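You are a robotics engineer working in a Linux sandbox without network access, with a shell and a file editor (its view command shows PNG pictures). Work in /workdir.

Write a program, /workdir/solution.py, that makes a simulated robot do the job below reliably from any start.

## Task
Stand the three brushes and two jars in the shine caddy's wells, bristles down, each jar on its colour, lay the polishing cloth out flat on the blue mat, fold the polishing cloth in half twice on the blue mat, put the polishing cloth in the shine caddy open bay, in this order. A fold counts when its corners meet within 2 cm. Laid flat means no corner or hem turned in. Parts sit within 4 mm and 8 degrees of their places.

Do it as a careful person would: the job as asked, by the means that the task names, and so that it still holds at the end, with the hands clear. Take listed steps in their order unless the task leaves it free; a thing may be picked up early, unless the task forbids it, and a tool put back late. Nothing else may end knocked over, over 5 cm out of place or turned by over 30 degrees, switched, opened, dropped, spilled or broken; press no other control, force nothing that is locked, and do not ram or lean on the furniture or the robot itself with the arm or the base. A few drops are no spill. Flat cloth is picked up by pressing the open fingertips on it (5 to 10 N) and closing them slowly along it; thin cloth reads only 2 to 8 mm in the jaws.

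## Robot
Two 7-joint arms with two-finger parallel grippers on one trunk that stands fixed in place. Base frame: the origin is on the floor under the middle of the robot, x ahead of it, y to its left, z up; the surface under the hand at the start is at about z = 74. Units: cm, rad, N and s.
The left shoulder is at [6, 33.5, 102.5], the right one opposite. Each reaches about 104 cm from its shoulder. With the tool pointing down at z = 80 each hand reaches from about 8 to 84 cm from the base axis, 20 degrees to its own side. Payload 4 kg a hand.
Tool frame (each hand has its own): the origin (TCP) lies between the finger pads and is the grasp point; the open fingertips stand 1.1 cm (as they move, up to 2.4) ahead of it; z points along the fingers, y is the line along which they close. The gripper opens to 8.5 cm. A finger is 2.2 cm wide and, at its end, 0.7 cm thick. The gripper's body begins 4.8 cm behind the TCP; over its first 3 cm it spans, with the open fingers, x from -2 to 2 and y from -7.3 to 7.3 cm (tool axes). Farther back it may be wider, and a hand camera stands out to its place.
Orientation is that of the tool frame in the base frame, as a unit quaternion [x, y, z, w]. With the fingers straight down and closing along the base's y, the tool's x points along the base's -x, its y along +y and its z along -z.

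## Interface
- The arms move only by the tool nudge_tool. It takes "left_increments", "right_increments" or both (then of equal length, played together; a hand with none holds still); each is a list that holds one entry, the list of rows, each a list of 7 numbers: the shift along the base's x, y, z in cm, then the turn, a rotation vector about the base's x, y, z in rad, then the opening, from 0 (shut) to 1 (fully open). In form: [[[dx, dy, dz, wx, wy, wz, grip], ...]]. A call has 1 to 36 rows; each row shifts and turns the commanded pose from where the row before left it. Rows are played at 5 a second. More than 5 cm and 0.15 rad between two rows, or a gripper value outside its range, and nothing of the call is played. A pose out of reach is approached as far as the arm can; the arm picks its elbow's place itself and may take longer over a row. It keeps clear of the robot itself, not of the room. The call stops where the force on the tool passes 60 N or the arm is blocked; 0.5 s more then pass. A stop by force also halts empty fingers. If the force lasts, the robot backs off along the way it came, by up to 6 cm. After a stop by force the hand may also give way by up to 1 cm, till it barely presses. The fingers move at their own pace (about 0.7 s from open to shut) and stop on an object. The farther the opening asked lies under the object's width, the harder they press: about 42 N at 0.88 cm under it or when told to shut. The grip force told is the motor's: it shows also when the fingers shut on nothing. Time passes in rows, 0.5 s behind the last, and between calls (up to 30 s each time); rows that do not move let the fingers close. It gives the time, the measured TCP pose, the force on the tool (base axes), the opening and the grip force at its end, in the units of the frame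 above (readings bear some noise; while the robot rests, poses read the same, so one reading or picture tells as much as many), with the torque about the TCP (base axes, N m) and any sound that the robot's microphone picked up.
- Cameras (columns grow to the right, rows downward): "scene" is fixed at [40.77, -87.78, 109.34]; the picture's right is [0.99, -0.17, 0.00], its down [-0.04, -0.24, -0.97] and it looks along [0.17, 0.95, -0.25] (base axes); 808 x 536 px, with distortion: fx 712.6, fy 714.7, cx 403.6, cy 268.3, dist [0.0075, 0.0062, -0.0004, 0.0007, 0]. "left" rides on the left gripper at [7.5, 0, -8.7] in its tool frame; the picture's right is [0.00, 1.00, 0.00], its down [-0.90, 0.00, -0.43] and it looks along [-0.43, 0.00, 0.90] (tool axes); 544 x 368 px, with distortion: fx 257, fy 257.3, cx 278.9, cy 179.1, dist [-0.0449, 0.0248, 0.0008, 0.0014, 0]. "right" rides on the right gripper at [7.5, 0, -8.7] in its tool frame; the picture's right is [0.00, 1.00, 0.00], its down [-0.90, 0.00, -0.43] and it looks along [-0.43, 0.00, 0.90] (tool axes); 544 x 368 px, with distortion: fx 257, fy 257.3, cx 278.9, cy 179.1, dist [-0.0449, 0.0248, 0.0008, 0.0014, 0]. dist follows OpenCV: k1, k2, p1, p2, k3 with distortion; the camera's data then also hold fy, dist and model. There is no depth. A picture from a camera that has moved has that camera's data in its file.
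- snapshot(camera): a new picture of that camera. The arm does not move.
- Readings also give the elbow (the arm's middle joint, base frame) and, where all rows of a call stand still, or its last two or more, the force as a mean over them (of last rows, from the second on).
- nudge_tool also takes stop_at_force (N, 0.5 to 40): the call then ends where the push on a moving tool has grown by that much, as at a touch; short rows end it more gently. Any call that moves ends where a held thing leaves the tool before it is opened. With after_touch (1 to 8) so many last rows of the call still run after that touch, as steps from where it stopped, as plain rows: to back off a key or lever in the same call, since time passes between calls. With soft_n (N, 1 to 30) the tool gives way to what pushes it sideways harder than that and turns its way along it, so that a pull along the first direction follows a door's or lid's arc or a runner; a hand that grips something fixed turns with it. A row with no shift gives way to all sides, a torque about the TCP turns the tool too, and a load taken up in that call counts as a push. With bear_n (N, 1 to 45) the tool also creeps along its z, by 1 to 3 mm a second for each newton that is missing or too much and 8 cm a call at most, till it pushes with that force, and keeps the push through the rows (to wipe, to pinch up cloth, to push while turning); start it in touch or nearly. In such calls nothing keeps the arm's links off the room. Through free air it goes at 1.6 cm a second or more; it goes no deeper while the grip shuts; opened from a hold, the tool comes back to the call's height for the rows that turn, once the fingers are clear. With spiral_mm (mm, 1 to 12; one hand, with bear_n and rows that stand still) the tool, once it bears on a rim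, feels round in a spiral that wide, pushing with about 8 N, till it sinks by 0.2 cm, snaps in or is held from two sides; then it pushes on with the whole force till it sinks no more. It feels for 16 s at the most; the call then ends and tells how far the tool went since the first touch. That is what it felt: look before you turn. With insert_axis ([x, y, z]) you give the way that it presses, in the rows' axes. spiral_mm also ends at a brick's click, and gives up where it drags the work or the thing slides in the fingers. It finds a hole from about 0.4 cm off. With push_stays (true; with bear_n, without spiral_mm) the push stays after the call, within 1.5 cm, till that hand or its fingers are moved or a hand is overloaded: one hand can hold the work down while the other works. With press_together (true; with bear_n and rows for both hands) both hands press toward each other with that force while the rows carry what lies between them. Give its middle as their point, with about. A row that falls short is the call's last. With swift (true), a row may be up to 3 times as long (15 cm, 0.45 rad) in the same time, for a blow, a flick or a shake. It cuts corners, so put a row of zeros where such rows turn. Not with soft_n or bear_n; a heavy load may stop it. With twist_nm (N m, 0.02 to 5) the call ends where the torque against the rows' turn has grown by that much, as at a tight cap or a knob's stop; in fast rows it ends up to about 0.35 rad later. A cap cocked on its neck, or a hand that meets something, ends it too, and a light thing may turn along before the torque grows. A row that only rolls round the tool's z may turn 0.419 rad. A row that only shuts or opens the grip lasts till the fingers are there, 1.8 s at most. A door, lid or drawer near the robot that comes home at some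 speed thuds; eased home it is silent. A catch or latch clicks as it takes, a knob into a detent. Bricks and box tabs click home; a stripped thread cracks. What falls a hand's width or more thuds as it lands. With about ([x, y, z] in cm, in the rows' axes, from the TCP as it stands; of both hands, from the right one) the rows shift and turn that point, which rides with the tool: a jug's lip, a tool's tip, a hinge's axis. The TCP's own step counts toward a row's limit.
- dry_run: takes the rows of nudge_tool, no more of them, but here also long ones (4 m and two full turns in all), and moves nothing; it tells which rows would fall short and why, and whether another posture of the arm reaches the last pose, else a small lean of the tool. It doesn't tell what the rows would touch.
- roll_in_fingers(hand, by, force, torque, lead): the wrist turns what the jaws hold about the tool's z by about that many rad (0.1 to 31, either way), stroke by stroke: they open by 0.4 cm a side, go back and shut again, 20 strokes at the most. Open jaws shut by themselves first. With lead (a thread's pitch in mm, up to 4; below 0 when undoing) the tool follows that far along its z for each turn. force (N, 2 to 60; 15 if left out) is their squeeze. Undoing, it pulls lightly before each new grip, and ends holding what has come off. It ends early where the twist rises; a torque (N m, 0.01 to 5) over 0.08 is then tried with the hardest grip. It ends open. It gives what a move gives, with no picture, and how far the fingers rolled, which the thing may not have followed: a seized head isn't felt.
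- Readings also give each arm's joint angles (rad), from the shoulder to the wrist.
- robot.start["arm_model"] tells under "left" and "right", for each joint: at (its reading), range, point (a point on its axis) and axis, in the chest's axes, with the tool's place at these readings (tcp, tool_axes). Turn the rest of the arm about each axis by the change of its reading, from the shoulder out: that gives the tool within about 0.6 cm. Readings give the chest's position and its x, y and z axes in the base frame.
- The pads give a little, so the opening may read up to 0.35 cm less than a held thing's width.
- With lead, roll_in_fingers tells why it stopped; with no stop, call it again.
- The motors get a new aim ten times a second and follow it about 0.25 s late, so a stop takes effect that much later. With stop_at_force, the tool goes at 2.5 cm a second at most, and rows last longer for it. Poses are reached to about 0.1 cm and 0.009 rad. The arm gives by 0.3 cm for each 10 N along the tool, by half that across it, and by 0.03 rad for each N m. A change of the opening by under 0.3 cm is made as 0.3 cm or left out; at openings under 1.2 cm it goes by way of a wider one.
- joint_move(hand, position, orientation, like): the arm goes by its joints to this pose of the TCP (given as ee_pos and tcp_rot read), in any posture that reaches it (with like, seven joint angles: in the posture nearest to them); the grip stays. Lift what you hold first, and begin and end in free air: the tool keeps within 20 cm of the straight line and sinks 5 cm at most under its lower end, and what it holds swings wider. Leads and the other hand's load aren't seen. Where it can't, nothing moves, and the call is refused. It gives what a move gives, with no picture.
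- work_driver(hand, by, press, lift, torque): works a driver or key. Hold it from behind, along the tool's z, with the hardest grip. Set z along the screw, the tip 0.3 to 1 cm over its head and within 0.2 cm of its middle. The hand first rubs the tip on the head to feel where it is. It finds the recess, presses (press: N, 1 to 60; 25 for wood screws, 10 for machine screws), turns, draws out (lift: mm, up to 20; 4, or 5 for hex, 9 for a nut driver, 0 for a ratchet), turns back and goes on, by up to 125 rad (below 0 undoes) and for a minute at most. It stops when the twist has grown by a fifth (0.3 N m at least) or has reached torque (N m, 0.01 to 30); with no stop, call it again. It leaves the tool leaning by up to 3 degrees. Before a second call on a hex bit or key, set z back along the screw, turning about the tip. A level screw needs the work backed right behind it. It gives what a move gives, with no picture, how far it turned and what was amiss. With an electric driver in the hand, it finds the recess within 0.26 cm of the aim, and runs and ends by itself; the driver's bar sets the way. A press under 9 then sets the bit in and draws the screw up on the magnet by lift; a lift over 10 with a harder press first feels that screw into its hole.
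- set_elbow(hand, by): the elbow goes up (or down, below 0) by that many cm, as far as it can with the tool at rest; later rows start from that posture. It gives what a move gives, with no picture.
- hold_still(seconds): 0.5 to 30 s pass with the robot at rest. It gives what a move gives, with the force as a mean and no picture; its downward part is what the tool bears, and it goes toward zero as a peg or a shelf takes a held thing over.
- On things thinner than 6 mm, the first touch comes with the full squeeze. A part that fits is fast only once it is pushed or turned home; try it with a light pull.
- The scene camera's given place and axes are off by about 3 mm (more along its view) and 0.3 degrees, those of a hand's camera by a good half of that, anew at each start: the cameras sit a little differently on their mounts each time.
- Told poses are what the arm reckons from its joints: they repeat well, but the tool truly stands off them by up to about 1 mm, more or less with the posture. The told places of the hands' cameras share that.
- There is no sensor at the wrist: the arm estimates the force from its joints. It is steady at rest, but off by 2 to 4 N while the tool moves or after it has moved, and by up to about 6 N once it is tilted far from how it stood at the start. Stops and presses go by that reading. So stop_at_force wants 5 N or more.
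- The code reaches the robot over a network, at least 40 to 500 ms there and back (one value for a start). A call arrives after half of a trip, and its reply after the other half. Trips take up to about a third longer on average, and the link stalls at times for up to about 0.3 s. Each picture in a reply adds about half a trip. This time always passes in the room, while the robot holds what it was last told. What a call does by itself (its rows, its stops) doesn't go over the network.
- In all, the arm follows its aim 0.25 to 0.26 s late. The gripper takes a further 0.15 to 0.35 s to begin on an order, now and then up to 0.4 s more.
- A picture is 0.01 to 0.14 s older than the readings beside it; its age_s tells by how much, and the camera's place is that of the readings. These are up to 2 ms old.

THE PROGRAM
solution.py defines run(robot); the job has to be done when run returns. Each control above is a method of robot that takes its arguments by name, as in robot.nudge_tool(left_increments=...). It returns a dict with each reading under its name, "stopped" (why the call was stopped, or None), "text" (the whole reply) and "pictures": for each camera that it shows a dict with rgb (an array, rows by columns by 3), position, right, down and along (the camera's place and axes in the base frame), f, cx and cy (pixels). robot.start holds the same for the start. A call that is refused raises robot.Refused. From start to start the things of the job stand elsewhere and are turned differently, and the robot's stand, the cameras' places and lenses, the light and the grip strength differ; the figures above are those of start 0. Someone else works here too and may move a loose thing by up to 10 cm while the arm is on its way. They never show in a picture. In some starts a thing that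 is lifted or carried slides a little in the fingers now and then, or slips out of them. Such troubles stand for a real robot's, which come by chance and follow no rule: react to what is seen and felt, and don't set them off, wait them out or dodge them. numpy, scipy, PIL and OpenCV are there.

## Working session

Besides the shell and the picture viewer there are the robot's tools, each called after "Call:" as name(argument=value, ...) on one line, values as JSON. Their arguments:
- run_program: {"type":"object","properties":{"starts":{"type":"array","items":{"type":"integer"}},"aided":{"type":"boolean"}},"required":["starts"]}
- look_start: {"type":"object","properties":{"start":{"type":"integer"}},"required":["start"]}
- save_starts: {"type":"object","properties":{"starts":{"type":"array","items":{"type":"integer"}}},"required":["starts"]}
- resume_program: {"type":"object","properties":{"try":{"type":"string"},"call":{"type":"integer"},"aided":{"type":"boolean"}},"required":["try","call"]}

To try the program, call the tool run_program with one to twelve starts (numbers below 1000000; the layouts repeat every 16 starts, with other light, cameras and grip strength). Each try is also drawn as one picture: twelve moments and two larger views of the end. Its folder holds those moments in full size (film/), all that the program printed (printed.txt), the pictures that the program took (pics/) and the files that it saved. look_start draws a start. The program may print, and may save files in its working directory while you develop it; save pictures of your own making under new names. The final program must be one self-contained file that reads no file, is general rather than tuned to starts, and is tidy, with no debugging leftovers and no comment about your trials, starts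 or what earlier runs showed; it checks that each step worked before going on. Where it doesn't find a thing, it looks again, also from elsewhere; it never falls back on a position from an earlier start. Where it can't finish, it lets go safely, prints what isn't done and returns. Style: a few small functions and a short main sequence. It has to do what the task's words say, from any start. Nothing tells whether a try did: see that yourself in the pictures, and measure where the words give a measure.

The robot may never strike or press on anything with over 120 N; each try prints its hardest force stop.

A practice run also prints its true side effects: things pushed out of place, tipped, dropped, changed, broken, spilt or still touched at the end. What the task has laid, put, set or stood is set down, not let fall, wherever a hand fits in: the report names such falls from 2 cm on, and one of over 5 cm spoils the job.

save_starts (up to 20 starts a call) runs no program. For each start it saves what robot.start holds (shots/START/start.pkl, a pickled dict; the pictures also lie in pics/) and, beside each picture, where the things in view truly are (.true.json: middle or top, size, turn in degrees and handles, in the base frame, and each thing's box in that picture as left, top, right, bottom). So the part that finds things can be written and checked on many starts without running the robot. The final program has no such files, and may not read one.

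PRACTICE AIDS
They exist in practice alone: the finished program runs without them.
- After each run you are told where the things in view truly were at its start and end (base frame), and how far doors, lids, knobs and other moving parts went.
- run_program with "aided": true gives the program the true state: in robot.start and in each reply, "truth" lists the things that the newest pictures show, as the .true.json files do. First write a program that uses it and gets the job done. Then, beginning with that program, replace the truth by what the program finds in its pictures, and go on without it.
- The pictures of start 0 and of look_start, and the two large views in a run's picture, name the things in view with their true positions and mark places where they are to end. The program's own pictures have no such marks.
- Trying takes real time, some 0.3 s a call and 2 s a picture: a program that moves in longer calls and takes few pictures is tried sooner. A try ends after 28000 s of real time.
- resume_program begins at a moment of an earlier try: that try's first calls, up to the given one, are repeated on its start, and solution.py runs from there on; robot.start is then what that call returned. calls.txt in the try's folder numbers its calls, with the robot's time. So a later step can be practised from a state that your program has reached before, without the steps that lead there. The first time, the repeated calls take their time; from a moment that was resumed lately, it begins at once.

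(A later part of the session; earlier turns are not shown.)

View /workdir/v/scene.png

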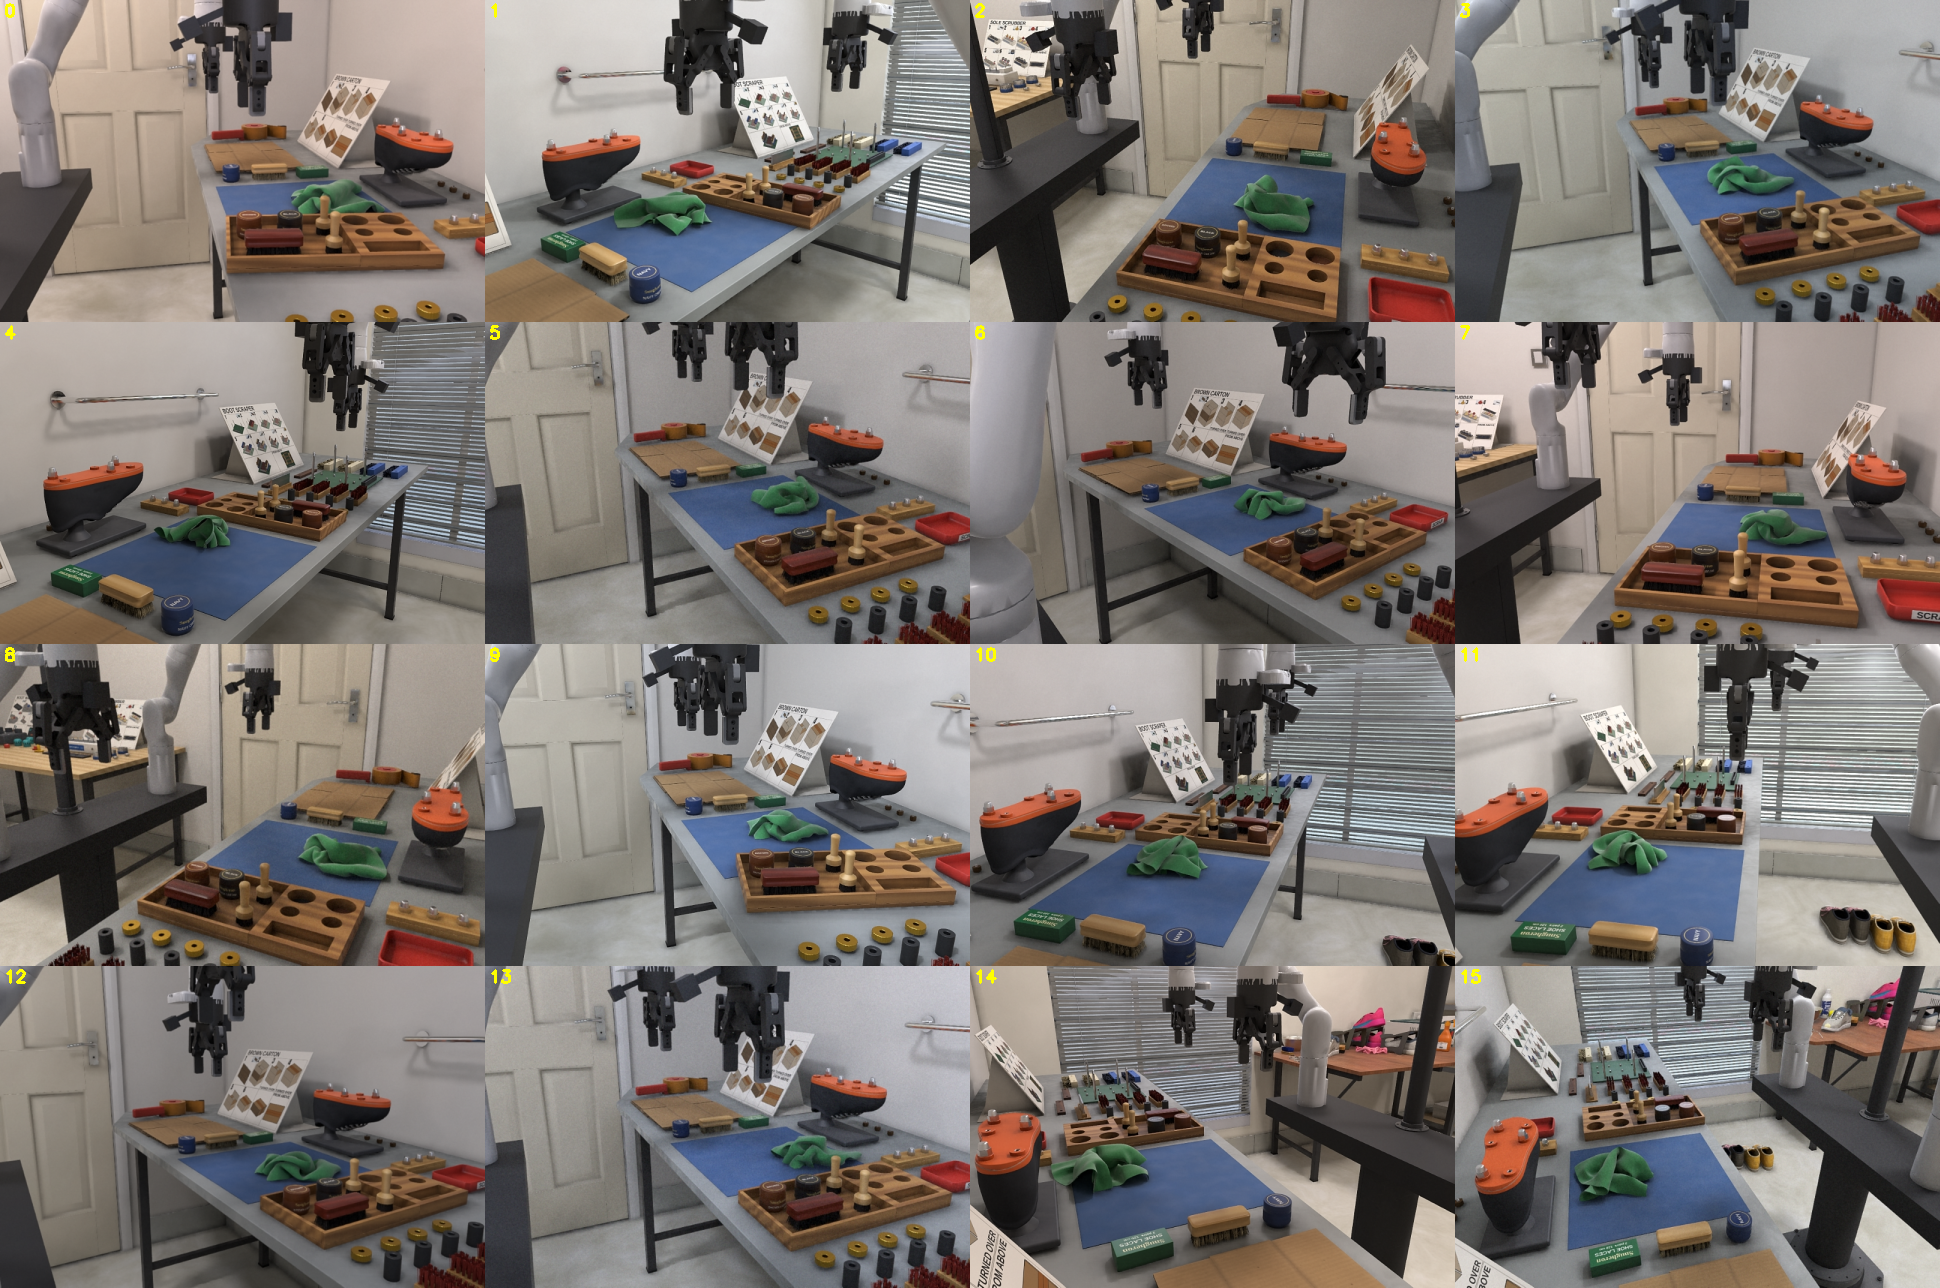

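View /workdir/v/right.png

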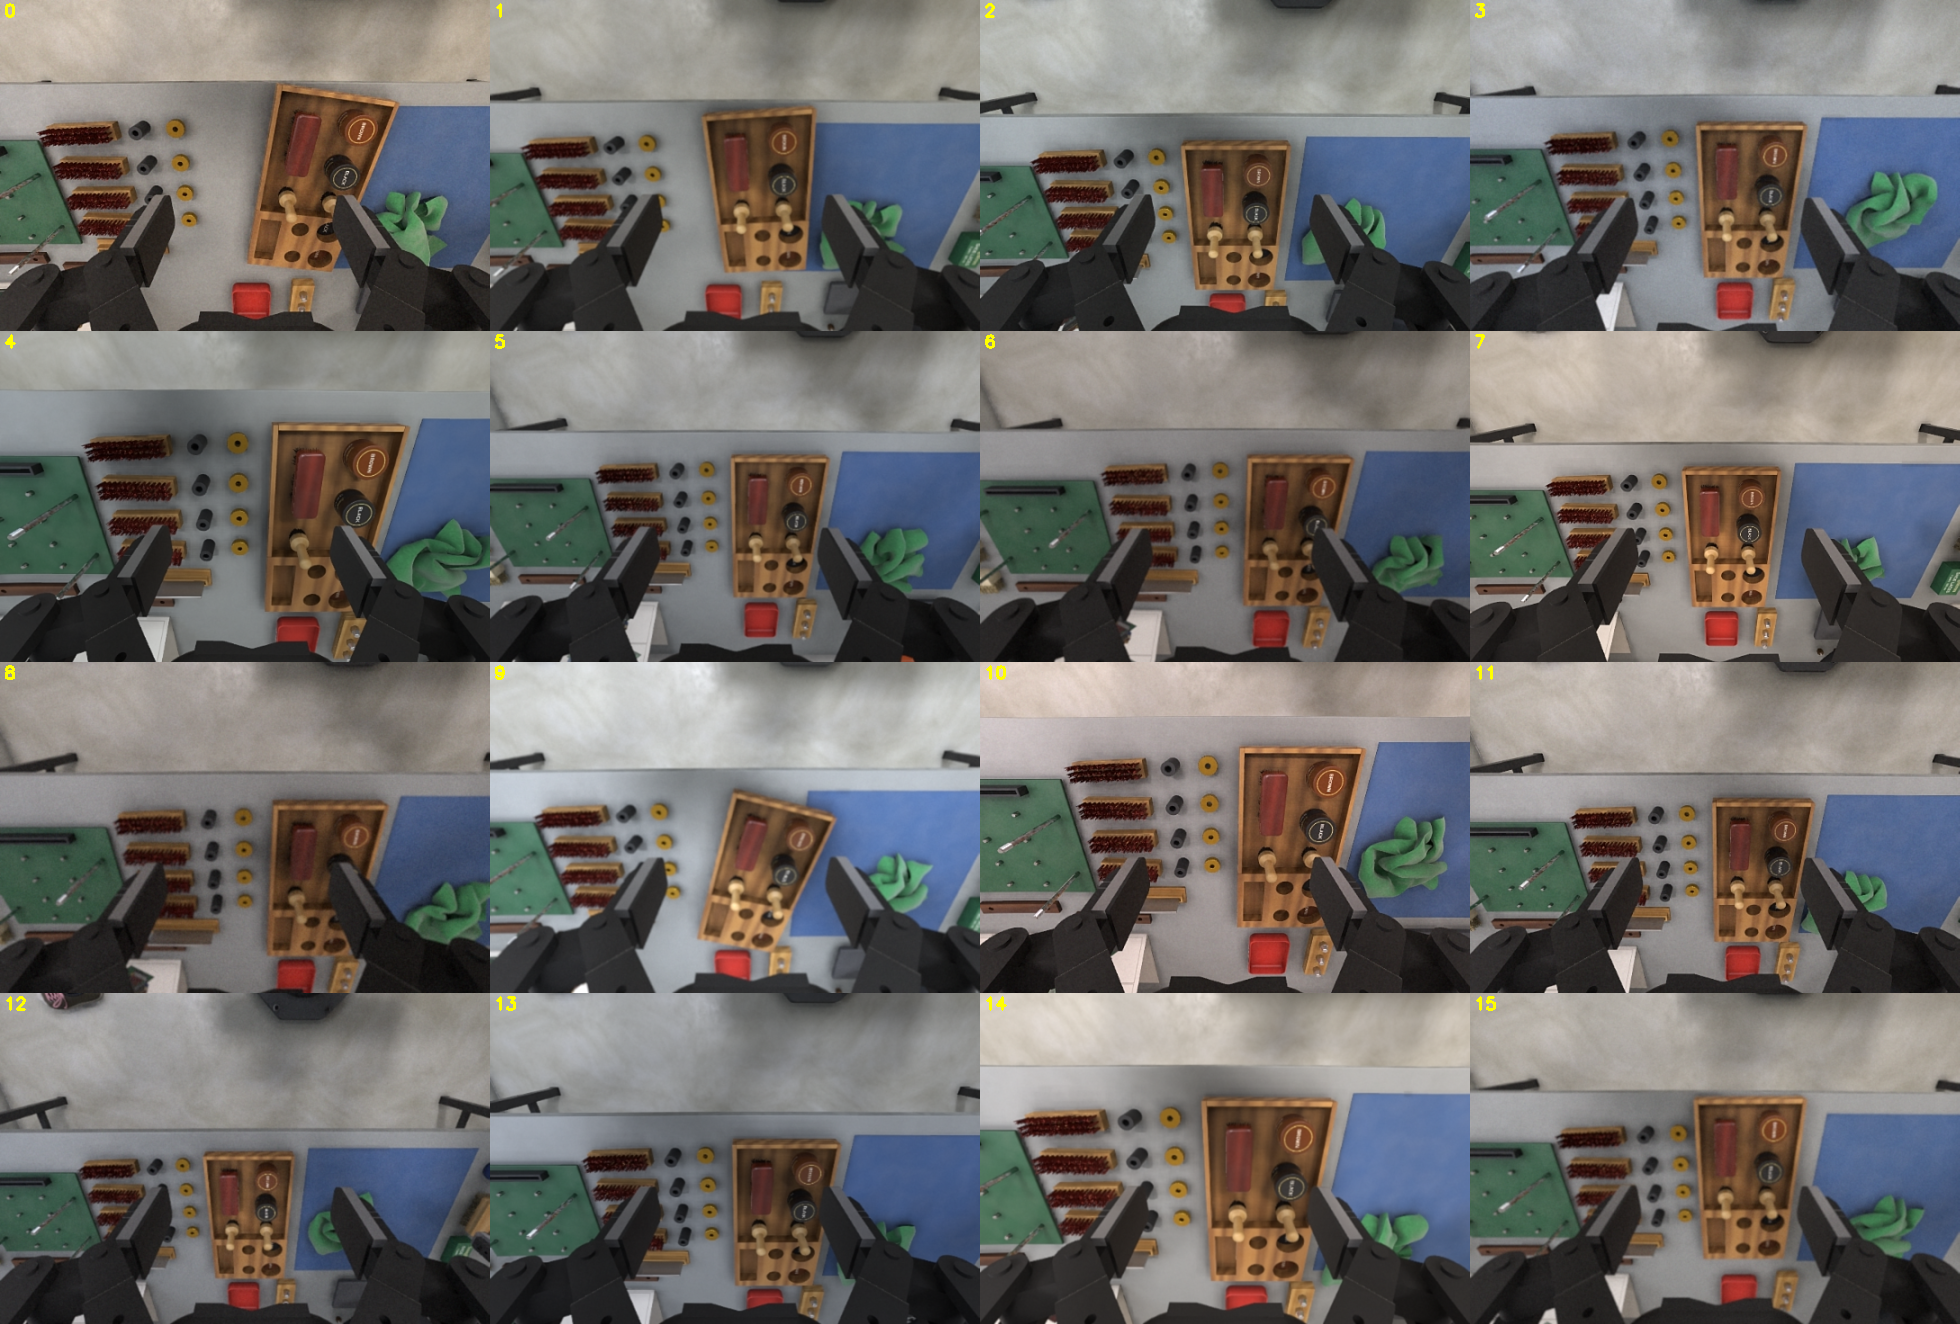

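View /workdir/v/left.png

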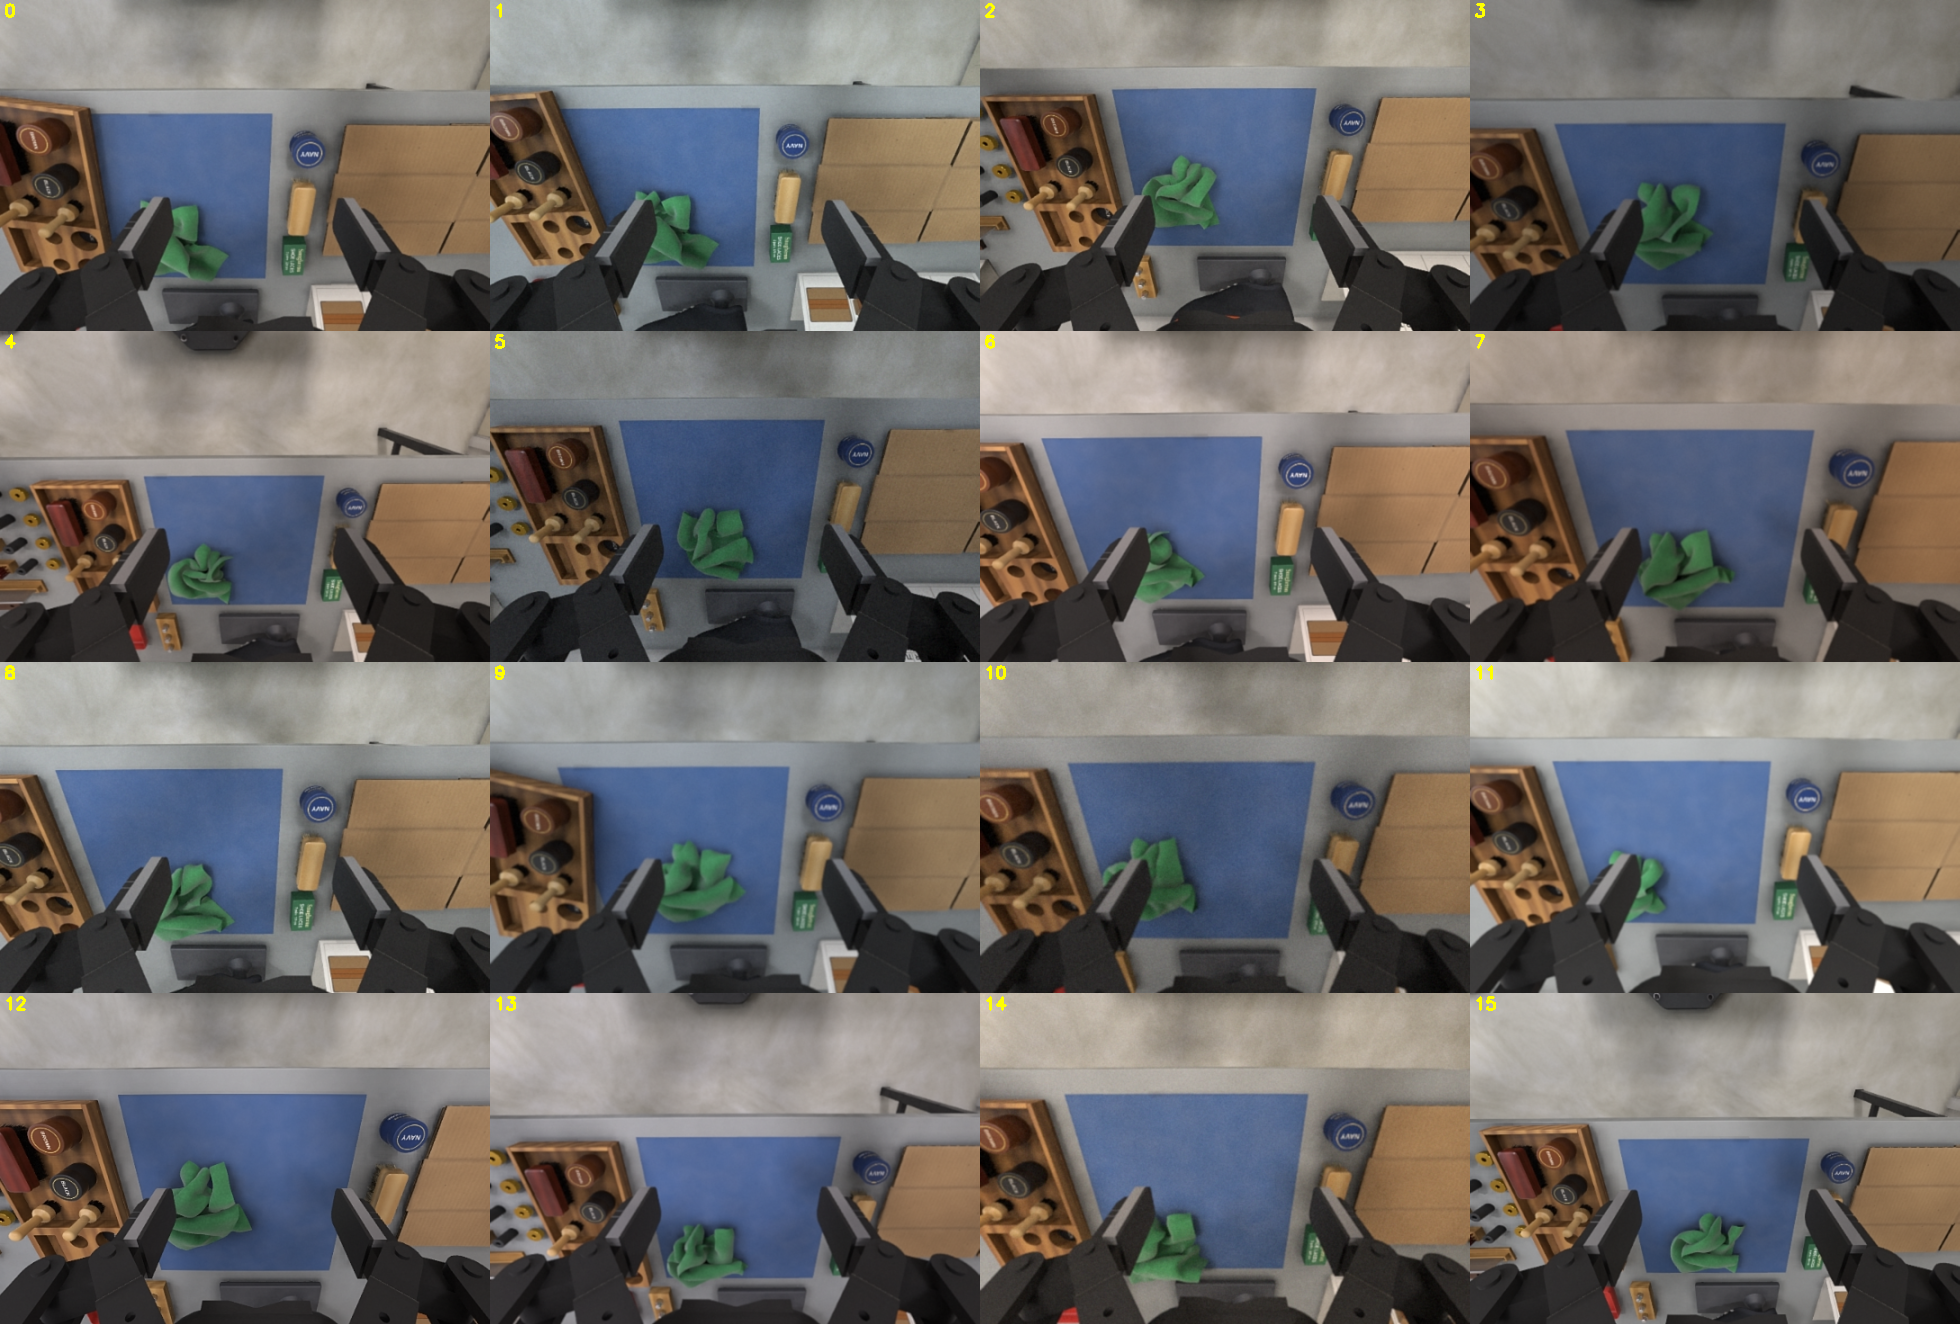

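```bash
cd /workdir; python3 - <<'E'
import json,pickle
for i in range(16):
    T={}
    for c in ['scene','left','right']:
        for t in json.load(open(f'/workdir/shots/{i}/pics/000_{c}.true.json'))['things']:
            T[(t['name'],tuple(t.get('centre',t.get('top',[0]))))]=t
    d=pickle.load(open(f'/workdir/shots/{i}/start.pkl','rb'))
    print('---',i,d['left_ee_pos'],d['right_ee_pos'],d['pictures']['scene']['position'],d['pictures']['left']['f'],d['pictures']['right']['f'],d['pictures']['left']['rgb'].shape,d['chest position'])
    for (n,c),t in sorted(T.items()):
        if n in('thumb nut','spacer') or (i>2 and n in ('navy cream jar','suede brush')):continue
        if 'own_corners' in t: print('  ',n,c,t['own_corners'],t['lies_open'],t['top_z'])
        elif 'size' in t: print('  ',n,c,t['size'],t['yaw'],t.get('tilt',''))
        else: print('  ',t)
E
```

```text
--- 0 [51.3, 17.91, 100.67] [51.97, -28.8, 102.08] [ 40.77 -87.78 109.34] 257.0 257.0 (368, 544, 3) [-0.01, -0.02, 102.46]
   black cream jar (62.6, -14.1, 77.1) [4.8, 4.8, 4.2] -7.0 1
   blue mat (70.8, 3.0, 74.1) [36.0, 37.0] -90.0 
   brown cream jar (54.9, -13.1, 77.1) [4.8, 4.8, 4.2] -7.0 1
   dauber brush (68.2, -22.6, 78.7) [3.0, 3.0, 7.8] -98.0 1
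   dauber brush (69.2, -14.7, 78.8) [3.0, 3.0, 7.8] -98.0 1
   navy cream jar (57.3, 26.3, 76.1) [4.8, 4.8, 4.2] -90.0 0
   polishing cloth (77.4, 1.1, 76.0) [[69.3, 7.5, 74.2], [68.4, -2.6, 74.2], [84.4, -0.2, 74.3], [81.9, 13.2, 74.5]] 0.34 80.0
   shine brush (57.7, -21.2, 76.9) [10.0, 3.6, 4.0] -7.0 1
   shine caddy (67.9, -18.5, 75.5) [36.0, 18.2, 2.8] -7.0 1
   shine caddy open bay (61.3, -17.6, 74.9) [21.3, 16.8] -7.0 
   suede brush (68.3, 26.3, 76.0) [10.0, 3.6, 4.0] -2.0 0
--- 1 [51.36, 17.83, 104.01] [48.55, -24.45, 104.27] [  9.63  65.06 111.7 ] 257.0 257.0 (368, 544, 3) [0.01, -0.01, 102.46]
   black cream jar (61.8, -17.3, 77.0) [4.8, 4.8, 4.2] 4.0 1
   blue mat (70.8, 3.0, 74.1) [36.0, 37.0] -90.0 
   {'name': 'brown carton right bottom flap', 'centre': [58.3, 40.5, 74.5], 'handles': [[54.8, 43.2, 74.4]], 'moves': 'turns', 'axis': [0.0, 1.0, -0.03], 'pivot': [62.6, 40.5, 74.5], 'now': -0.0, 'shut_open': [90.0, 0.0]}
   brown cream jar (54.1, -17.8, 77.0) [4.8, 4.8, 4.2] 4.0 1
   dauber brush (68.4, -16.5, 78.8) [3.0, 3.0, 7.8] -86.0 1
   dauber brush (69.0, -24.5, 78.7) [3.0, 3.0, 7.8] -86.0 1
   navy cream jar (57.3, 26.3, 76.1) [4.8, 4.8, 4.2] -90.0 0
   polishing cloth (77.4, 1.1, 76.0) [[69.3, 7.5, 74.2], [68.4, -2.7, 74.2], [84.4, -0.3, 74.3], [81.9, 13.1, 74.5]] 0.34 80.0
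   shine brush (58.4, -25.2, 76.9) [10.0, 3.6, 4.0] 4.0 1
   shine caddy (67.9, -20.5, 75.5) [36.0, 18.2, 2.8] 4.0 1
   shine caddy open bay (61.3, -21.0, 74.9) [21.3, 16.8] 4.0 
   suede brush (68.3, 26.3, 76.0) [10.0, 3.6, 4.0] -2.0 0
--- 2 [53.99, 6.33, 106.9] [46.53, -28.11, 103.08] [ 86.   -87.41 122.77] 257.0 257.0 (368, 544, 3) [-0.0, -0.01, 102.47]
   black cream jar (65.2, -23.6, 76.9) [4.8, 4.8, 4.2] 0.0 0
   blue mat (70.8, 3.0, 74.1) [36.0, 37.0] -90.0 
   brown cream jar (57.4, -23.6, 76.9) [4.8, 4.8, 4.2] 0.0 0
   dauber brush (71.8, -31.3, 78.7) [3.0, 3.0, 7.8] -90.0 0
   dauber brush (71.8, -23.3, 78.7) [3.0, 3.0, 7.8] -90.0 0
   navy cream jar (57.3, 26.3, 76.1) [4.8, 4.8, 4.2] -90.0 0
   polishing cloth (73.6, -4.6, 76.1) [[69.5, 3.0, 74.6], [65.0, -3.8, 74.2], [78.8, -6.6, 74.2], [82.2, 3.2, 74.3]] 0.26 80.7
   shine brush (61.2, -31.3, 76.8) [10.0, 3.6, 4.0] 0.0 0
   shine caddy (71.0, -27.3, 75.4) [36.0, 18.2, 2.8] 0.0 0
   shine caddy open bay (64.3, -27.3, 74.8) [21.3, 16.8] 0.0 
   suede brush (68.3, 26.3, 76.0) [10.0, 3.6, 4.0] -2.0 0
--- 3 [50.2, 20.99, 99.61] [49.49, -22.42, 104.59] [ 29.95 -78.86 115.4 ] 257.0 257.0 (368, 544, 3) [-0.01, 0.0, 102.48]
   black cream jar (65.2, -13.6, 76.9) [4.8, 4.8, 4.2] 0.0 0
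   blue mat (70.8, 13.0, 74.1) [36.0, 37.0] -90.0 
   brown cream jar (57.4, -13.6, 76.9) [4.8, 4.8, 4.2] 0.0 0
   dauber brush (71.8, -21.3, 78.7) [3.0, 3.0, 7.8] -90.0 0
   dauber brush (71.8, -13.3, 78.7) [3.0, 3.0, 7.8] -90.0 0
   polishing cloth (71.5, 10.3, 76.3) [[63.7, 17.2, 74.2], [62.8, 7.3, 74.3], [78.8, 11.3, 74.2], [73.8, 19.6, 74.5]] 0.27 81.1
   shine brush (61.2, -21.3, 76.8) [10.0, 3.6, 4.0] 0.0 0
   shine caddy open bay (64.3, -17.3, 74.8) [21.3, 16.8] 0.0 
--- 4 [42.96, 16.47, 108.31] [55.46, -29.3, 98.91] [ 17.83  79.56 110.23] 257.0 257.0 (368, 544, 3) [0.01, 0.01, 102.48]
   black cream jar (65.2, -13.6, 76.9) [4.8, 4.8, 4.2] 0.0 0
   blue mat (70.8, 13.0, 74.1) [36.0, 37.0] -90.0 
   brown cream jar (57.4, -13.6, 76.9) [4.8, 4.8, 4.2] 0.0 0
   dauber brush (71.8, -21.3, 78.7) [3.0, 3.0, 7.8] -90.0 0
   dauber brush (71.8, -13.3, 78.7) [3.0, 3.0, 7.8] -90.0 0
   polishing cloth (77.2, 4.6, 76.1) [[70.2, 12.6, 77.3], [68.8, 5.5, 74.2], [83.0, 1.4, 74.2], [86.7, 10.8, 76.1]] 0.25 80.7
   shine brush (61.2, -21.3, 76.8) [10.0, 3.6, 4.0] 0.0 0
   shine caddy open bay (64.3, -17.3, 74.8) [21.3, 16.8] 0.0 
   sole brush (56.3, -46.5, 76.0) [11.0, 2.8, 3.9] -88.0 0
   sole brush (62.5, -46.5, 76.0) [11.0, 2.8, 3.9] -91.0 0
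--- 5 [53.94, 6.45, 106.55] [47.95, -34.65, 108.66] [ 19.75 -84.14 115.02] 257.0 257.0 (368, 544, 3) [0.02, 0.01, 102.49]
   black cream jar (65.2, -23.6, 76.9) [4.8, 4.8, 4.2] 0.0 0
   blue mat (70.8, 3.0, 74.1) [36.0, 37.0] -90.0 
   brown cream jar (57.4, -23.6, 76.9) [4.8, 4.8, 4.2] 0.0 0
   dauber brush (71.8, -31.3, 78.7) [3.0, 3.0, 7.8] -90.0 0
   dauber brush (71.8, -23.3, 78.7) [3.0, 3.0, 7.8] -90.0 0
   polishing cloth (78.4, 0.7, 76.0) [[69.9, 6.0, 74.2], [72.1, -4.4, 74.2], [86.4, 5.6, 74.2], [83.3, 9.1, 75.0]] 0.27 80.1
   shine brush (61.2, -31.3, 76.8) [10.0, 3.6, 4.0] 0.0 0
   shine caddy open bay (64.3, -27.3, 74.8) [21.3, 16.8] 0.0 
   sole brush (56.3, -56.5, 76.0) [11.0, 2.8, 3.9] -88.0 0
--- 6 [51.97, 15.91, 102.61] [48.98, -39.15, 105.73] [  1.92 -75.76 112.69] 257.0 257.0 (368, 544, 3) [0.0, -0.01, 102.47]
   black cream jar (65.2, -23.6, 76.9) [4.8, 4.8, 4.2] 0.0 0
   blue mat (70.8, 3.0, 74.1) [36.0, 37.0] -90.0 
   brown cream jar (57.4, -23.6, 76.9) [4.8, 4.8, 4.2] 0.0 0
   dauber brush (71.8, -31.3, 78.7) [3.0, 3.0, 7.8] -90.0 0
   dauber brush (71.8, -23.3, 78.7) [3.0, 3.0, 7.8] -90.0 0
   polishing cloth (78.0, -0.4, 76.1) [[69.5, 4.5, 75.7], [70.6, -4.5, 74.2], [84.8, 0.9, 74.2], [81.8, 10.4, 74.4]] 0.26 80.4
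   shine brush (61.2, -31.3, 76.8) [10.0, 3.6, 4.0] 0.0 0
   shine caddy open bay (64.3, -27.3, 74.8) [21.3, 16.8] 0.0 
   sole brush (56.3, -56.5, 76.0) [11.0, 2.8, 3.9] -88.0 0
--- 7 [53.79, 7.62, 98.96] [45.78, -29.34, 107.92] [ 76.04 -93.98 108.46] 257.0 257.0 (368, 544, 3) [0.01, 0.01, 102.48]
   black cream jar (65.2, -23.6, 76.9) [4.8, 4.8, 4.2] 0.0 0
   blue mat (70.8, 3.0, 74.1) [36.0, 37.0] -90.0 
   {'name': 'brown carton right bottom flap', 'centre': [58.3, 40.5, 74.5], 'handles': [[54.8, 43.2, 74.4]], 'moves': 'turns', 'axis': [0.0, 1.0, -0.03], 'pivot': [62.6, 40.5, 74.5], 'now': -0.0, 'shut_open': [90.0, 0.0]}
   brown cream jar (57.4, -23.6, 76.9) [4.8, 4.8, 4.2] 0.0 0
   dauber brush (71.8, -31.3, 78.7) [3.0, 3.0, 7.8] -90.0 0
   dauber brush (71.8, -23.3, 78.7) [3.0, 3.0, 7.8] -90.0 0
   lace box (81.0, 26.3, 75.3) [8.5, 4.2, 2.6] 2.0 0
   polishing cloth (77.8, -0.6, 76.2) [[69.3, 5.1, 74.2], [70.1, -4.4, 74.2], [84.0, 1.8, 74.2], [78.9, 10.3, 74.6]] 0.27 80.0
   shine brush (61.2, -31.3, 76.8) [10.0, 3.6, 4.0] 0.0 0
   shine caddy open bay (64.3, -27.3, 74.8) [21.3, 16.8] 0.0 
--- 8 [51.87, 16.0, 101.43] [47.72, -40.12, 101.79] [100.34 -87.85 114.97] 257.0 257.0 (368, 544, 3) [-0.01, 0.0, 102.47]
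   black cream jar (65.2, -23.6, 76.9) [4.8, 4.8, 4.2] 0.0 0
   blue mat (70.8, 3.0, 74.1) [36.0, 37.0] -90.0 
   brown cream jar (57.4, -23.6, 76.9) [4.8, 4.8, 4.2] 0.0 0
   dauber brush (71.8, -31.3, 78.7) [3.0, 3.0, 7.8] -90.0 0
   dauber brush (71.8, -23.3, 78.7) [3.0, 3.0, 7.8] -90.0 0
   polishing cloth (79.1, 1.2, 75.9) [[70.7, 7.0, 74.2], [70.1, -1.2, 74.4], [86.1, 0.7, 74.2], [85.0, 12.5, 74.4]] 0.33 80.3
   shine brush (61.2, -31.3, 76.8) [10.0, 3.6, 4.0] 0.0 0
   shine caddy open bay (64.3, -27.3, 74.8) [21.3, 16.8] 0.0 
   sole brush (56.3, -56.5, 76.0) [11.0, 2.8, 3.9] -88.0 0
--- 9 [52.58, 13.7, 100.65] [47.49, -26.32, 103.96] [ 27.58 -86.08 112.57] 257.0 257.0 (368, 544, 3) [0.01, 0.0, 102.5]
   black cream jar (66.8, -18.6, 77.0) [4.8, 4.8, 4.2] -15.0 0
   blue mat (70.8, 3.0, 74.1) [36.0, 37.0] -90.0 
   {'name': 'brown carton right bottom flap', 'centre': [58.3, 40.5, 74.5], 'handles': [[54.8, 43.2, 74.4]], 'moves': 'turns', 'axis': [0.0, 1.0, -0.03], 'pivot': [62.6, 40.5, 74.5], 'now': -0.0, 'shut_open': [90.0, 0.0]}
   brown cream jar (59.3, -16.6, 77.0) [4.8, 4.8, 4.2] -15.0 0
   dauber brush (71.3, -27.7, 78.7) [3.0, 3.0, 7.8] -105.0 0
   dauber brush (73.3, -20.0, 78.8) [3.0, 3.0, 7.8] -105.0 0
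   polishing cloth (73.9, 4.0, 76.1) [[68.5, 11.6, 74.2], [65.8, 1.8, 74.2], [81.5, 3.1, 74.2], [76.9, 14.6, 74.2]] 0.28 80.0
   shine brush (61.0, -25.0, 76.9) [10.0, 3.6, 4.0] -15.0 0
   shine caddy open bay (65.1, -22.0, 74.9) [21.3, 16.8] -15.0 
--- 10 [53.61, 8.82, 98.91] [55.88, -37.77, 102.37] [ 35.22  76.11 112.08] 257.0 257.0 (368, 544, 3) [0.01, -0.02, 102.48]
   black cream jar (65.2, -23.6, 76.9) [4.8, 4.8, 4.2] 0.0 0
   blue mat (70.8, 3.0, 74.1) [36.0, 37.0] -90.0 
   brown cream jar (57.4, -23.6, 76.9) [4.8, 4.8, 4.2] 0.0 0
   dauber brush (71.8, -31.3, 78.7) [3.0, 3.0, 7.8] -90.0 0
   dauber brush (71.8, -23.3, 78.7) [3.0, 3.0, 7.8] -90.0 0
   polishing cloth (73.0, -5.8, 76.2) [[64.5, -0.6, 74.4], [64.6, -7.0, 74.2], [78.0, -5.2, 74.2], [79.8, 2.5, 74.8]] 0.25 79.8
   shine brush (61.2, -31.3, 76.8) [10.0, 3.6, 4.0] 0.0 0
   shine caddy open bay (64.3, -27.3, 74.8) [21.3, 16.8] 0.0 
--- 11 [52.8, 12.98, 103.11] [46.27, -34.94, 106.04] [ 48.94  78.74 114.36] 257.0 257.0 (368, 544, 3) [0.0, -0.01, 102.48]
   black cream jar (65.2, -23.6, 76.9) [4.8, 4.8, 4.2] 0.0 0
   blue mat (70.8, 3.0, 74.1) [36.0, 37.0] -90.0 
   brown cream jar (57.4, -23.6, 76.9) [4.8, 4.8, 4.2] 0.0 0
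   dauber brush (71.8, -31.3, 78.7) [3.0, 3.0, 7.8] -90.0 0
   dauber brush (71.8, -23.3, 78.7) [3.0, 3.0, 7.8] -90.0 0
   polishing cloth (78.1, -6.7, 76.0) [[73.6, 1.4, 74.2], [69.3, -7.6, 74.5], [84.9, -9.7, 74.2], [84.1, 0.9, 74.3]] 0.24 80.0
   shine brush (61.2, -31.3, 76.8) [10.0, 3.6, 4.0] 0.0 0
   shine caddy open bay (64.3, -27.3, 74.8) [21.3, 16.8] 0.0 
   sole brush (56.3, -56.5, 76.0) [11.0, 2.8, 3.9] -88.0 0
--- 12 [53.51, 9.44, 98.61] [40.44, -21.87, 108.99] [ 11.56 -76.74 106.18] 257.0 257.0 (368, 544, 3) [0.01, 0.0, 102.47]
   black cream jar (65.2, -18.6, 76.9) [4.8, 4.8, 4.2] 0.0 0
   blue mat (70.8, 8.0, 74.1) [36.0, 37.0] -90.0 
   {'name': 'brown carton right bottom flap', 'centre': [58.3, 45.5, 74.5], 'handles': [[54.8, 48.2, 74.4]], 'moves': 'turns', 'axis': [0.0, 1.0, -0.03], 'pivot': [62.6, 45.5, 74.5], 'now': -0.0, 'shut_open': [90.0, 0.0]}
   brown cream jar (57.4, -18.6, 76.9) [4.8, 4.8, 4.2] 0.0 0
   dauber brush (71.8, -26.3, 78.7) [3.0, 3.0, 7.8] -90.0 0
   dauber brush (71.8, -18.3, 78.7) [3.0, 3.0, 7.8] -90.0 0
   lace box (81.0, 31.3, 75.3) [8.5, 4.2, 2.6] 2.0 0
   polishing cloth (71.8, 0.0, 76.1) [[63.2, 4.9, 74.2], [62.9, -0.8, 74.2], [78.3, -0.5, 74.4], [77.1, 9.5, 74.7]] 0.27 79.4
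   shine brush (61.2, -26.3, 76.8) [10.0, 3.6, 4.0] 0.0 0
   shine caddy open bay (64.3, -22.3, 74.8) [21.3, 16.8] 0.0 
   shiny stud (95.4, 9.8, 90.8) [1.6, 1.8, 2.4] -90.0 0
--- 13 [45.21, 8.36, 102.72] [45.24, -30.1, 103.04] [ 18.77 -79.71 111.84] 257.0 257.0 (368, 544, 3) [-0.0, -0.01, 102.49]
   black cream jar (65.2, -18.6, 76.9) [4.8, 4.8, 4.2] 0.0 0
   blue mat (70.8, 8.0, 74.1) [36.0, 37.0] -90.0 
   brown cream jar (57.4, -18.6, 76.9) [4.8, 4.8, 4.2] 0.0 0
   dauber brush (71.8, -26.3, 78.7) [3.0, 3.0, 7.8] -90.0 0
   dauber brush (71.8, -18.3, 78.7) [3.0, 3.0, 7.8] -90.0 0
   polishing cloth (80.2, -0.4, 76.3) [[72.9, 5.5, 74.2], [72.4, -3.8, 74.2], [89.0, -1.2, 74.4], [84.7, 10.0, 74.2]] 0.29 81.0
   shine brush (61.2, -26.3, 76.8) [10.0, 3.6, 4.0] 0.0 0
   shine caddy open bay (64.3, -22.3, 74.8) [21.3, 16.8] 0.0 
   sole brush (56.3, -51.5, 76.0) [11.0, 2.8, 3.9] -88.0 0
--- 14 [53.4, 9.76, 99.11] [53.54, -32.67, 98.57] [ 89.95  74.73 111.7 ] 257.0 257.0 (368, 544, 3) [0.02, -0.02, 102.48]
   black cream jar (65.2, -23.6, 76.9) [4.8, 4.8, 4.2] 0.0 0
   blue mat (70.8, 3.0, 74.1) [36.0, 37.0] -90.0 
   brown cream jar (57.4, -23.6, 76.9) [4.8, 4.8, 4.2] 0.0 0
   dauber brush (71.8, -31.3, 78.7) [3.0, 3.0, 7.8] -90.0 0
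   dauber brush (71.8, -23.3, 78.7) [3.0, 3.0, 7.8] -90.0 0
   polishing cloth (82.4, -5.2, 76.0) [[74.1, 2.2, 74.2], [73.9, -7.5, 74.2], [92.7, -7.5, 74.2], [85.6, 5.3, 75.2]] 0.31 79.8
   shine brush (61.2, -31.3, 76.8) [10.0, 3.6, 4.0] 0.0 0
   shine caddy (71.0, -27.3, 75.4) [36.0, 18.2, 2.8] 0.0 0
   shine caddy open bay (64.3, -27.3, 74.8) [21.3, 16.8] 0.0 
--- 15 [43.58, 14.44, 105.75] [48.88, -23.76, 104.66] [ 80.46  83.17 125.37] 257.0 257.0 (368, 544, 3) [0.01, 0.0, 102.48]
   black cream jar (61.5, -15.1, 76.9) [4.8, 4.8, 4.2] 1.0 0
   blue mat (70.8, 13.0, 74.1) [36.0, 37.0] -90.0 
   brown cream jar (53.7, -15.2, 76.9) [4.8, 4.8, 4.2] 1.0 0
   dauber brush (68.1, -14.7, 78.7) [3.0, 3.0, 7.8] -89.0 0
   dauber brush (68.2, -22.7, 78.7) [3.0, 3.0, 7.8] -89.0 0
   polishing cloth (78.5, 10.7, 76.2) [[72.7, 20.0, 74.2], [69.5, 11.9, 74.2], [85.2, 9.8, 74.2], [86.9, 18.0, 74.9]] 0.27 79.9
   shine brush (57.6, -22.9, 76.8) [10.0, 3.6, 4.0] 1.0 0
   shine caddy (67.4, -18.7, 75.4) [36.0, 18.2, 2.8] 1.0 0
   shine caddy open bay (60.7, -18.8, 74.8) [21.3, 16.8] 1.0 
   sole brush (56.3, -46.5, 76.0) [11.0, 2.8, 3.9] -88.0 0
```

Call:
look_start(start=2)

```text
time_s: 0.0
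left_ee_pos: [53.99, 6.33, 106.9]
left_tcp_rot: [0.0, 1.0, 0.0, -0.001]
left_ft_force: [0.0, 0.0, 0.0]
left_moment: [0.0, 0.0, 0.0]
left_finger_gap: 8.51
left_finger_force: 0.1
left_joint angles: [0.325, 0.625, -0.394, 0.951, 0.225, 1.602, 2.498]
left_elbow: [29.31, 25.69, 136.68]
right_ee_pos: [46.53, -28.11, 103.08]
right_tcp_rot: [0.001, 1.0, 0.0, 0.001]
right_ft_force: [0.0, 0.0, 0.0]
right_moment: [0.0, 0.0, 0.0]
right_finger_gap: 8.51
right_finger_force: 0.0
right_joint angles: [-0.712, 0.663, -1.457, 1.581, 0.66, 1.492, 2.365]
right_elbow: [24.49, -50.39, 136.01]
chest position: [-0.0, -0.01, 102.47]
chest axes: [[1.0, -0.0004, 0.0], [0.0004, 1.0, 0.0], [0.0, 0.0, 1.0]]
pictures: runs/002_start2/pics/000_scene.png, runs/002_start2/pics/000_right.png, runs/002_start2/pics/000_left.png
```

View /workdir/runs/002_start2/pics/000_scene.png

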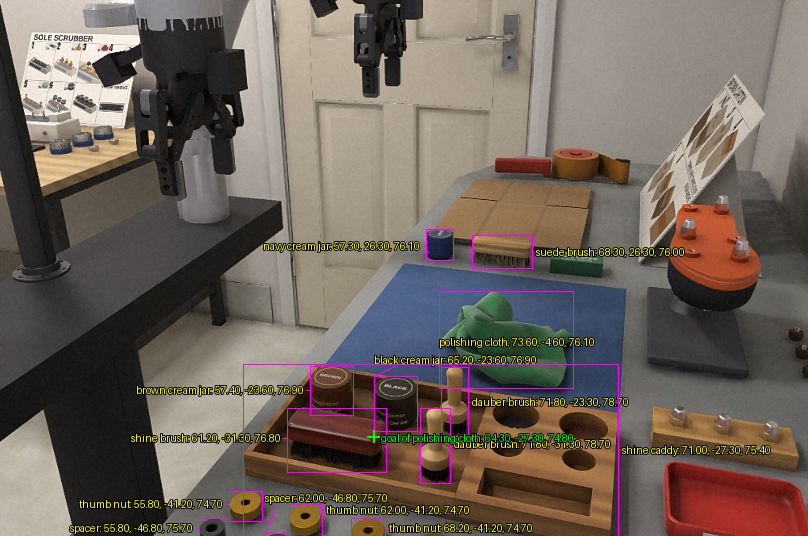

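```bash
cd /workdir; python3 -c "
import cv2
i=cv2.imread('shots/2/pics/000_scene.png')[240:536,200:680]
cv2.imwrite('v/a.png',cv2.resize(i,None,fx=3,fy=3,interpolation=cv2.INTER_CUBIC))
"
```

```text
(no output)
```

View /workdir/v/a.png

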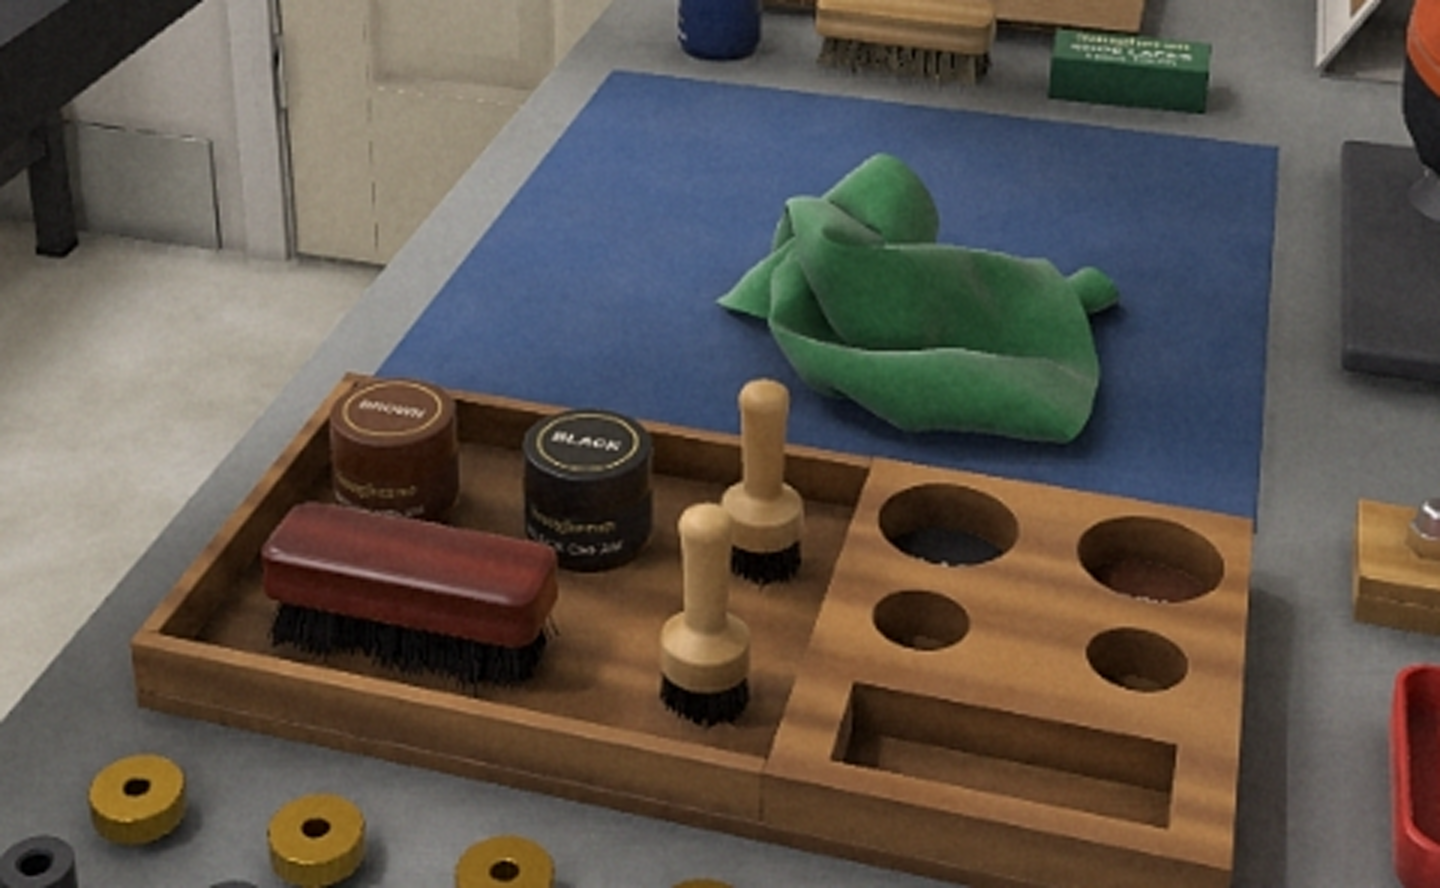

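```bash
cd /workdir; mkdir -p dev; cat > dev/base.py <<'E'
import time, pickle
import numpy as np, cv2
from scipy.spatial.transform import Rotation as Rot

DOWN = Rot.from_quat([0, 1, 0, 0])
def down(yaw=0.0, pitch=0.0, roll=0.0):
    return Rot.from_euler('z', yaw) * Rot.from_euler('x', roll) * Rot.from_euler('y', pitch) * DOWN

class Bot:
    def __init__(s, robot):
        s.r = robot; s.last = robot.start; s.n = 0
        s.grip = {h: (1.0 if robot.start[h+'_finger_gap'] > 8 else 0.0 if robot.start[h+'_finger_force'] > 10 else robot.start[h+'_finger_gap']/8.5) for h in ('left', 'right')}
    def pos(s, h): return np.array(s.last[h+'_ee_pos'], float)
    def rot(s, h): return Rot.from_quat(s.last[h+'_tcp_rot'])
    def nudge(s, rows, **kw):
        t = time.time()
        s.last = s.r.nudge_tool(**{h+'_increments': [[list(map(float, r)) for r in v]] for h, v in rows.items()}, **kw)
        s.n += 1
        for h in rows: s.grip[h] = rows[h][-1][6]
        L = s.last
        print(f"[{s.n}] t={L['time_s']} real={time.time()-t:.1f} stop={L['stopped']}", *[f"{h[0]} p={L[h+'_ee_pos']} f={L[h+'_ft_force']} gap={L[h+'_finger_gap']} gf={L[h+'_finger_force']}" for h in rows])
        return s.last
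    def move(s, goals, step=4.0, turn=0.14, hold=0, **kw):
        d = {}; n = 1
        for h, g in goals.items():
            p, R, grip = (list(g)+[None, None])[:3]
            dp = np.zeros(3) if p is None else np.array(p)-s.pos(h)
            w = np.zeros(3) if R is None else (R*s.rot(h).inv()).as_rotvec()
            d[h] = (dp, w, s.grip[h] if grip is None else grip)
            n = max(n, int(np.ceil(np.linalg.norm(dp)/step)), int(np.ceil(np.linalg.norm(w)/turn)))
        rows = {h: [[*(dp/n), *(w/n), g]]*n+[[0]*6+[g]]*hold for h, (dp, w, g) in d.items()}
        for i in range(0, n+hold, 36):
            s.nudge({h: v[i:i+36] for h, v in rows.items()}, **kw)
            if s.last['stopped']: break
        return s.last
    def snap(s, cam, name=None):
        r = s.r.snapshot(camera=cam)
        if name: pickle.dump(r, open(name+'.pkl', 'wb'))
        return r
def cloth_truth(r):
    for t in r.get('truth', []):
        if t['name'] == 'polishing cloth': return t
E
cat > dev/e1.py <<'E'
def run(robot):
    b = Bot(robot)
    print([m for m in dir(robot) if not m.startswith('_')])
    r = b.move({'right': ([66,-27,95], down()), 'left': ([66,8,100], down())})
    print({k: v for k, v in r.items() if k != 'pictures'})
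    print(list(r['pictures']))
    t=time.time(); r = b.snap('right','a'); print(time.time()-t, r.keys(), r['text'])
    b.move({'right': ([76,-27,95], down(0,0.44),1), 'left': ([76,3,100], down(0,0.44),0)})
    b.snap('right','b'); b.snap('left','c')
    b.move({'right': ([82,-27,86], down(0,0.0),1), 'left': ([73.6,-2,95], down(0,0.0),1)})
    b.snap('right','d'); b.snap('left','e')
    b.move({'right': ([55,-35,100], down(0,0.0),1)})
    b.move({'left': ([73.6,-4,76], down(0,0.0),0.6)})
    b.move({'left': (None,None,0)},hold=4)
    r=b.move({'left': ([70,3,110],None,0)},hold=4)
    print(cloth_truth(b.snap('scene','f')))
E
cat dev/base.py dev/e1.py > solution.py
```

```text
(no output)
```

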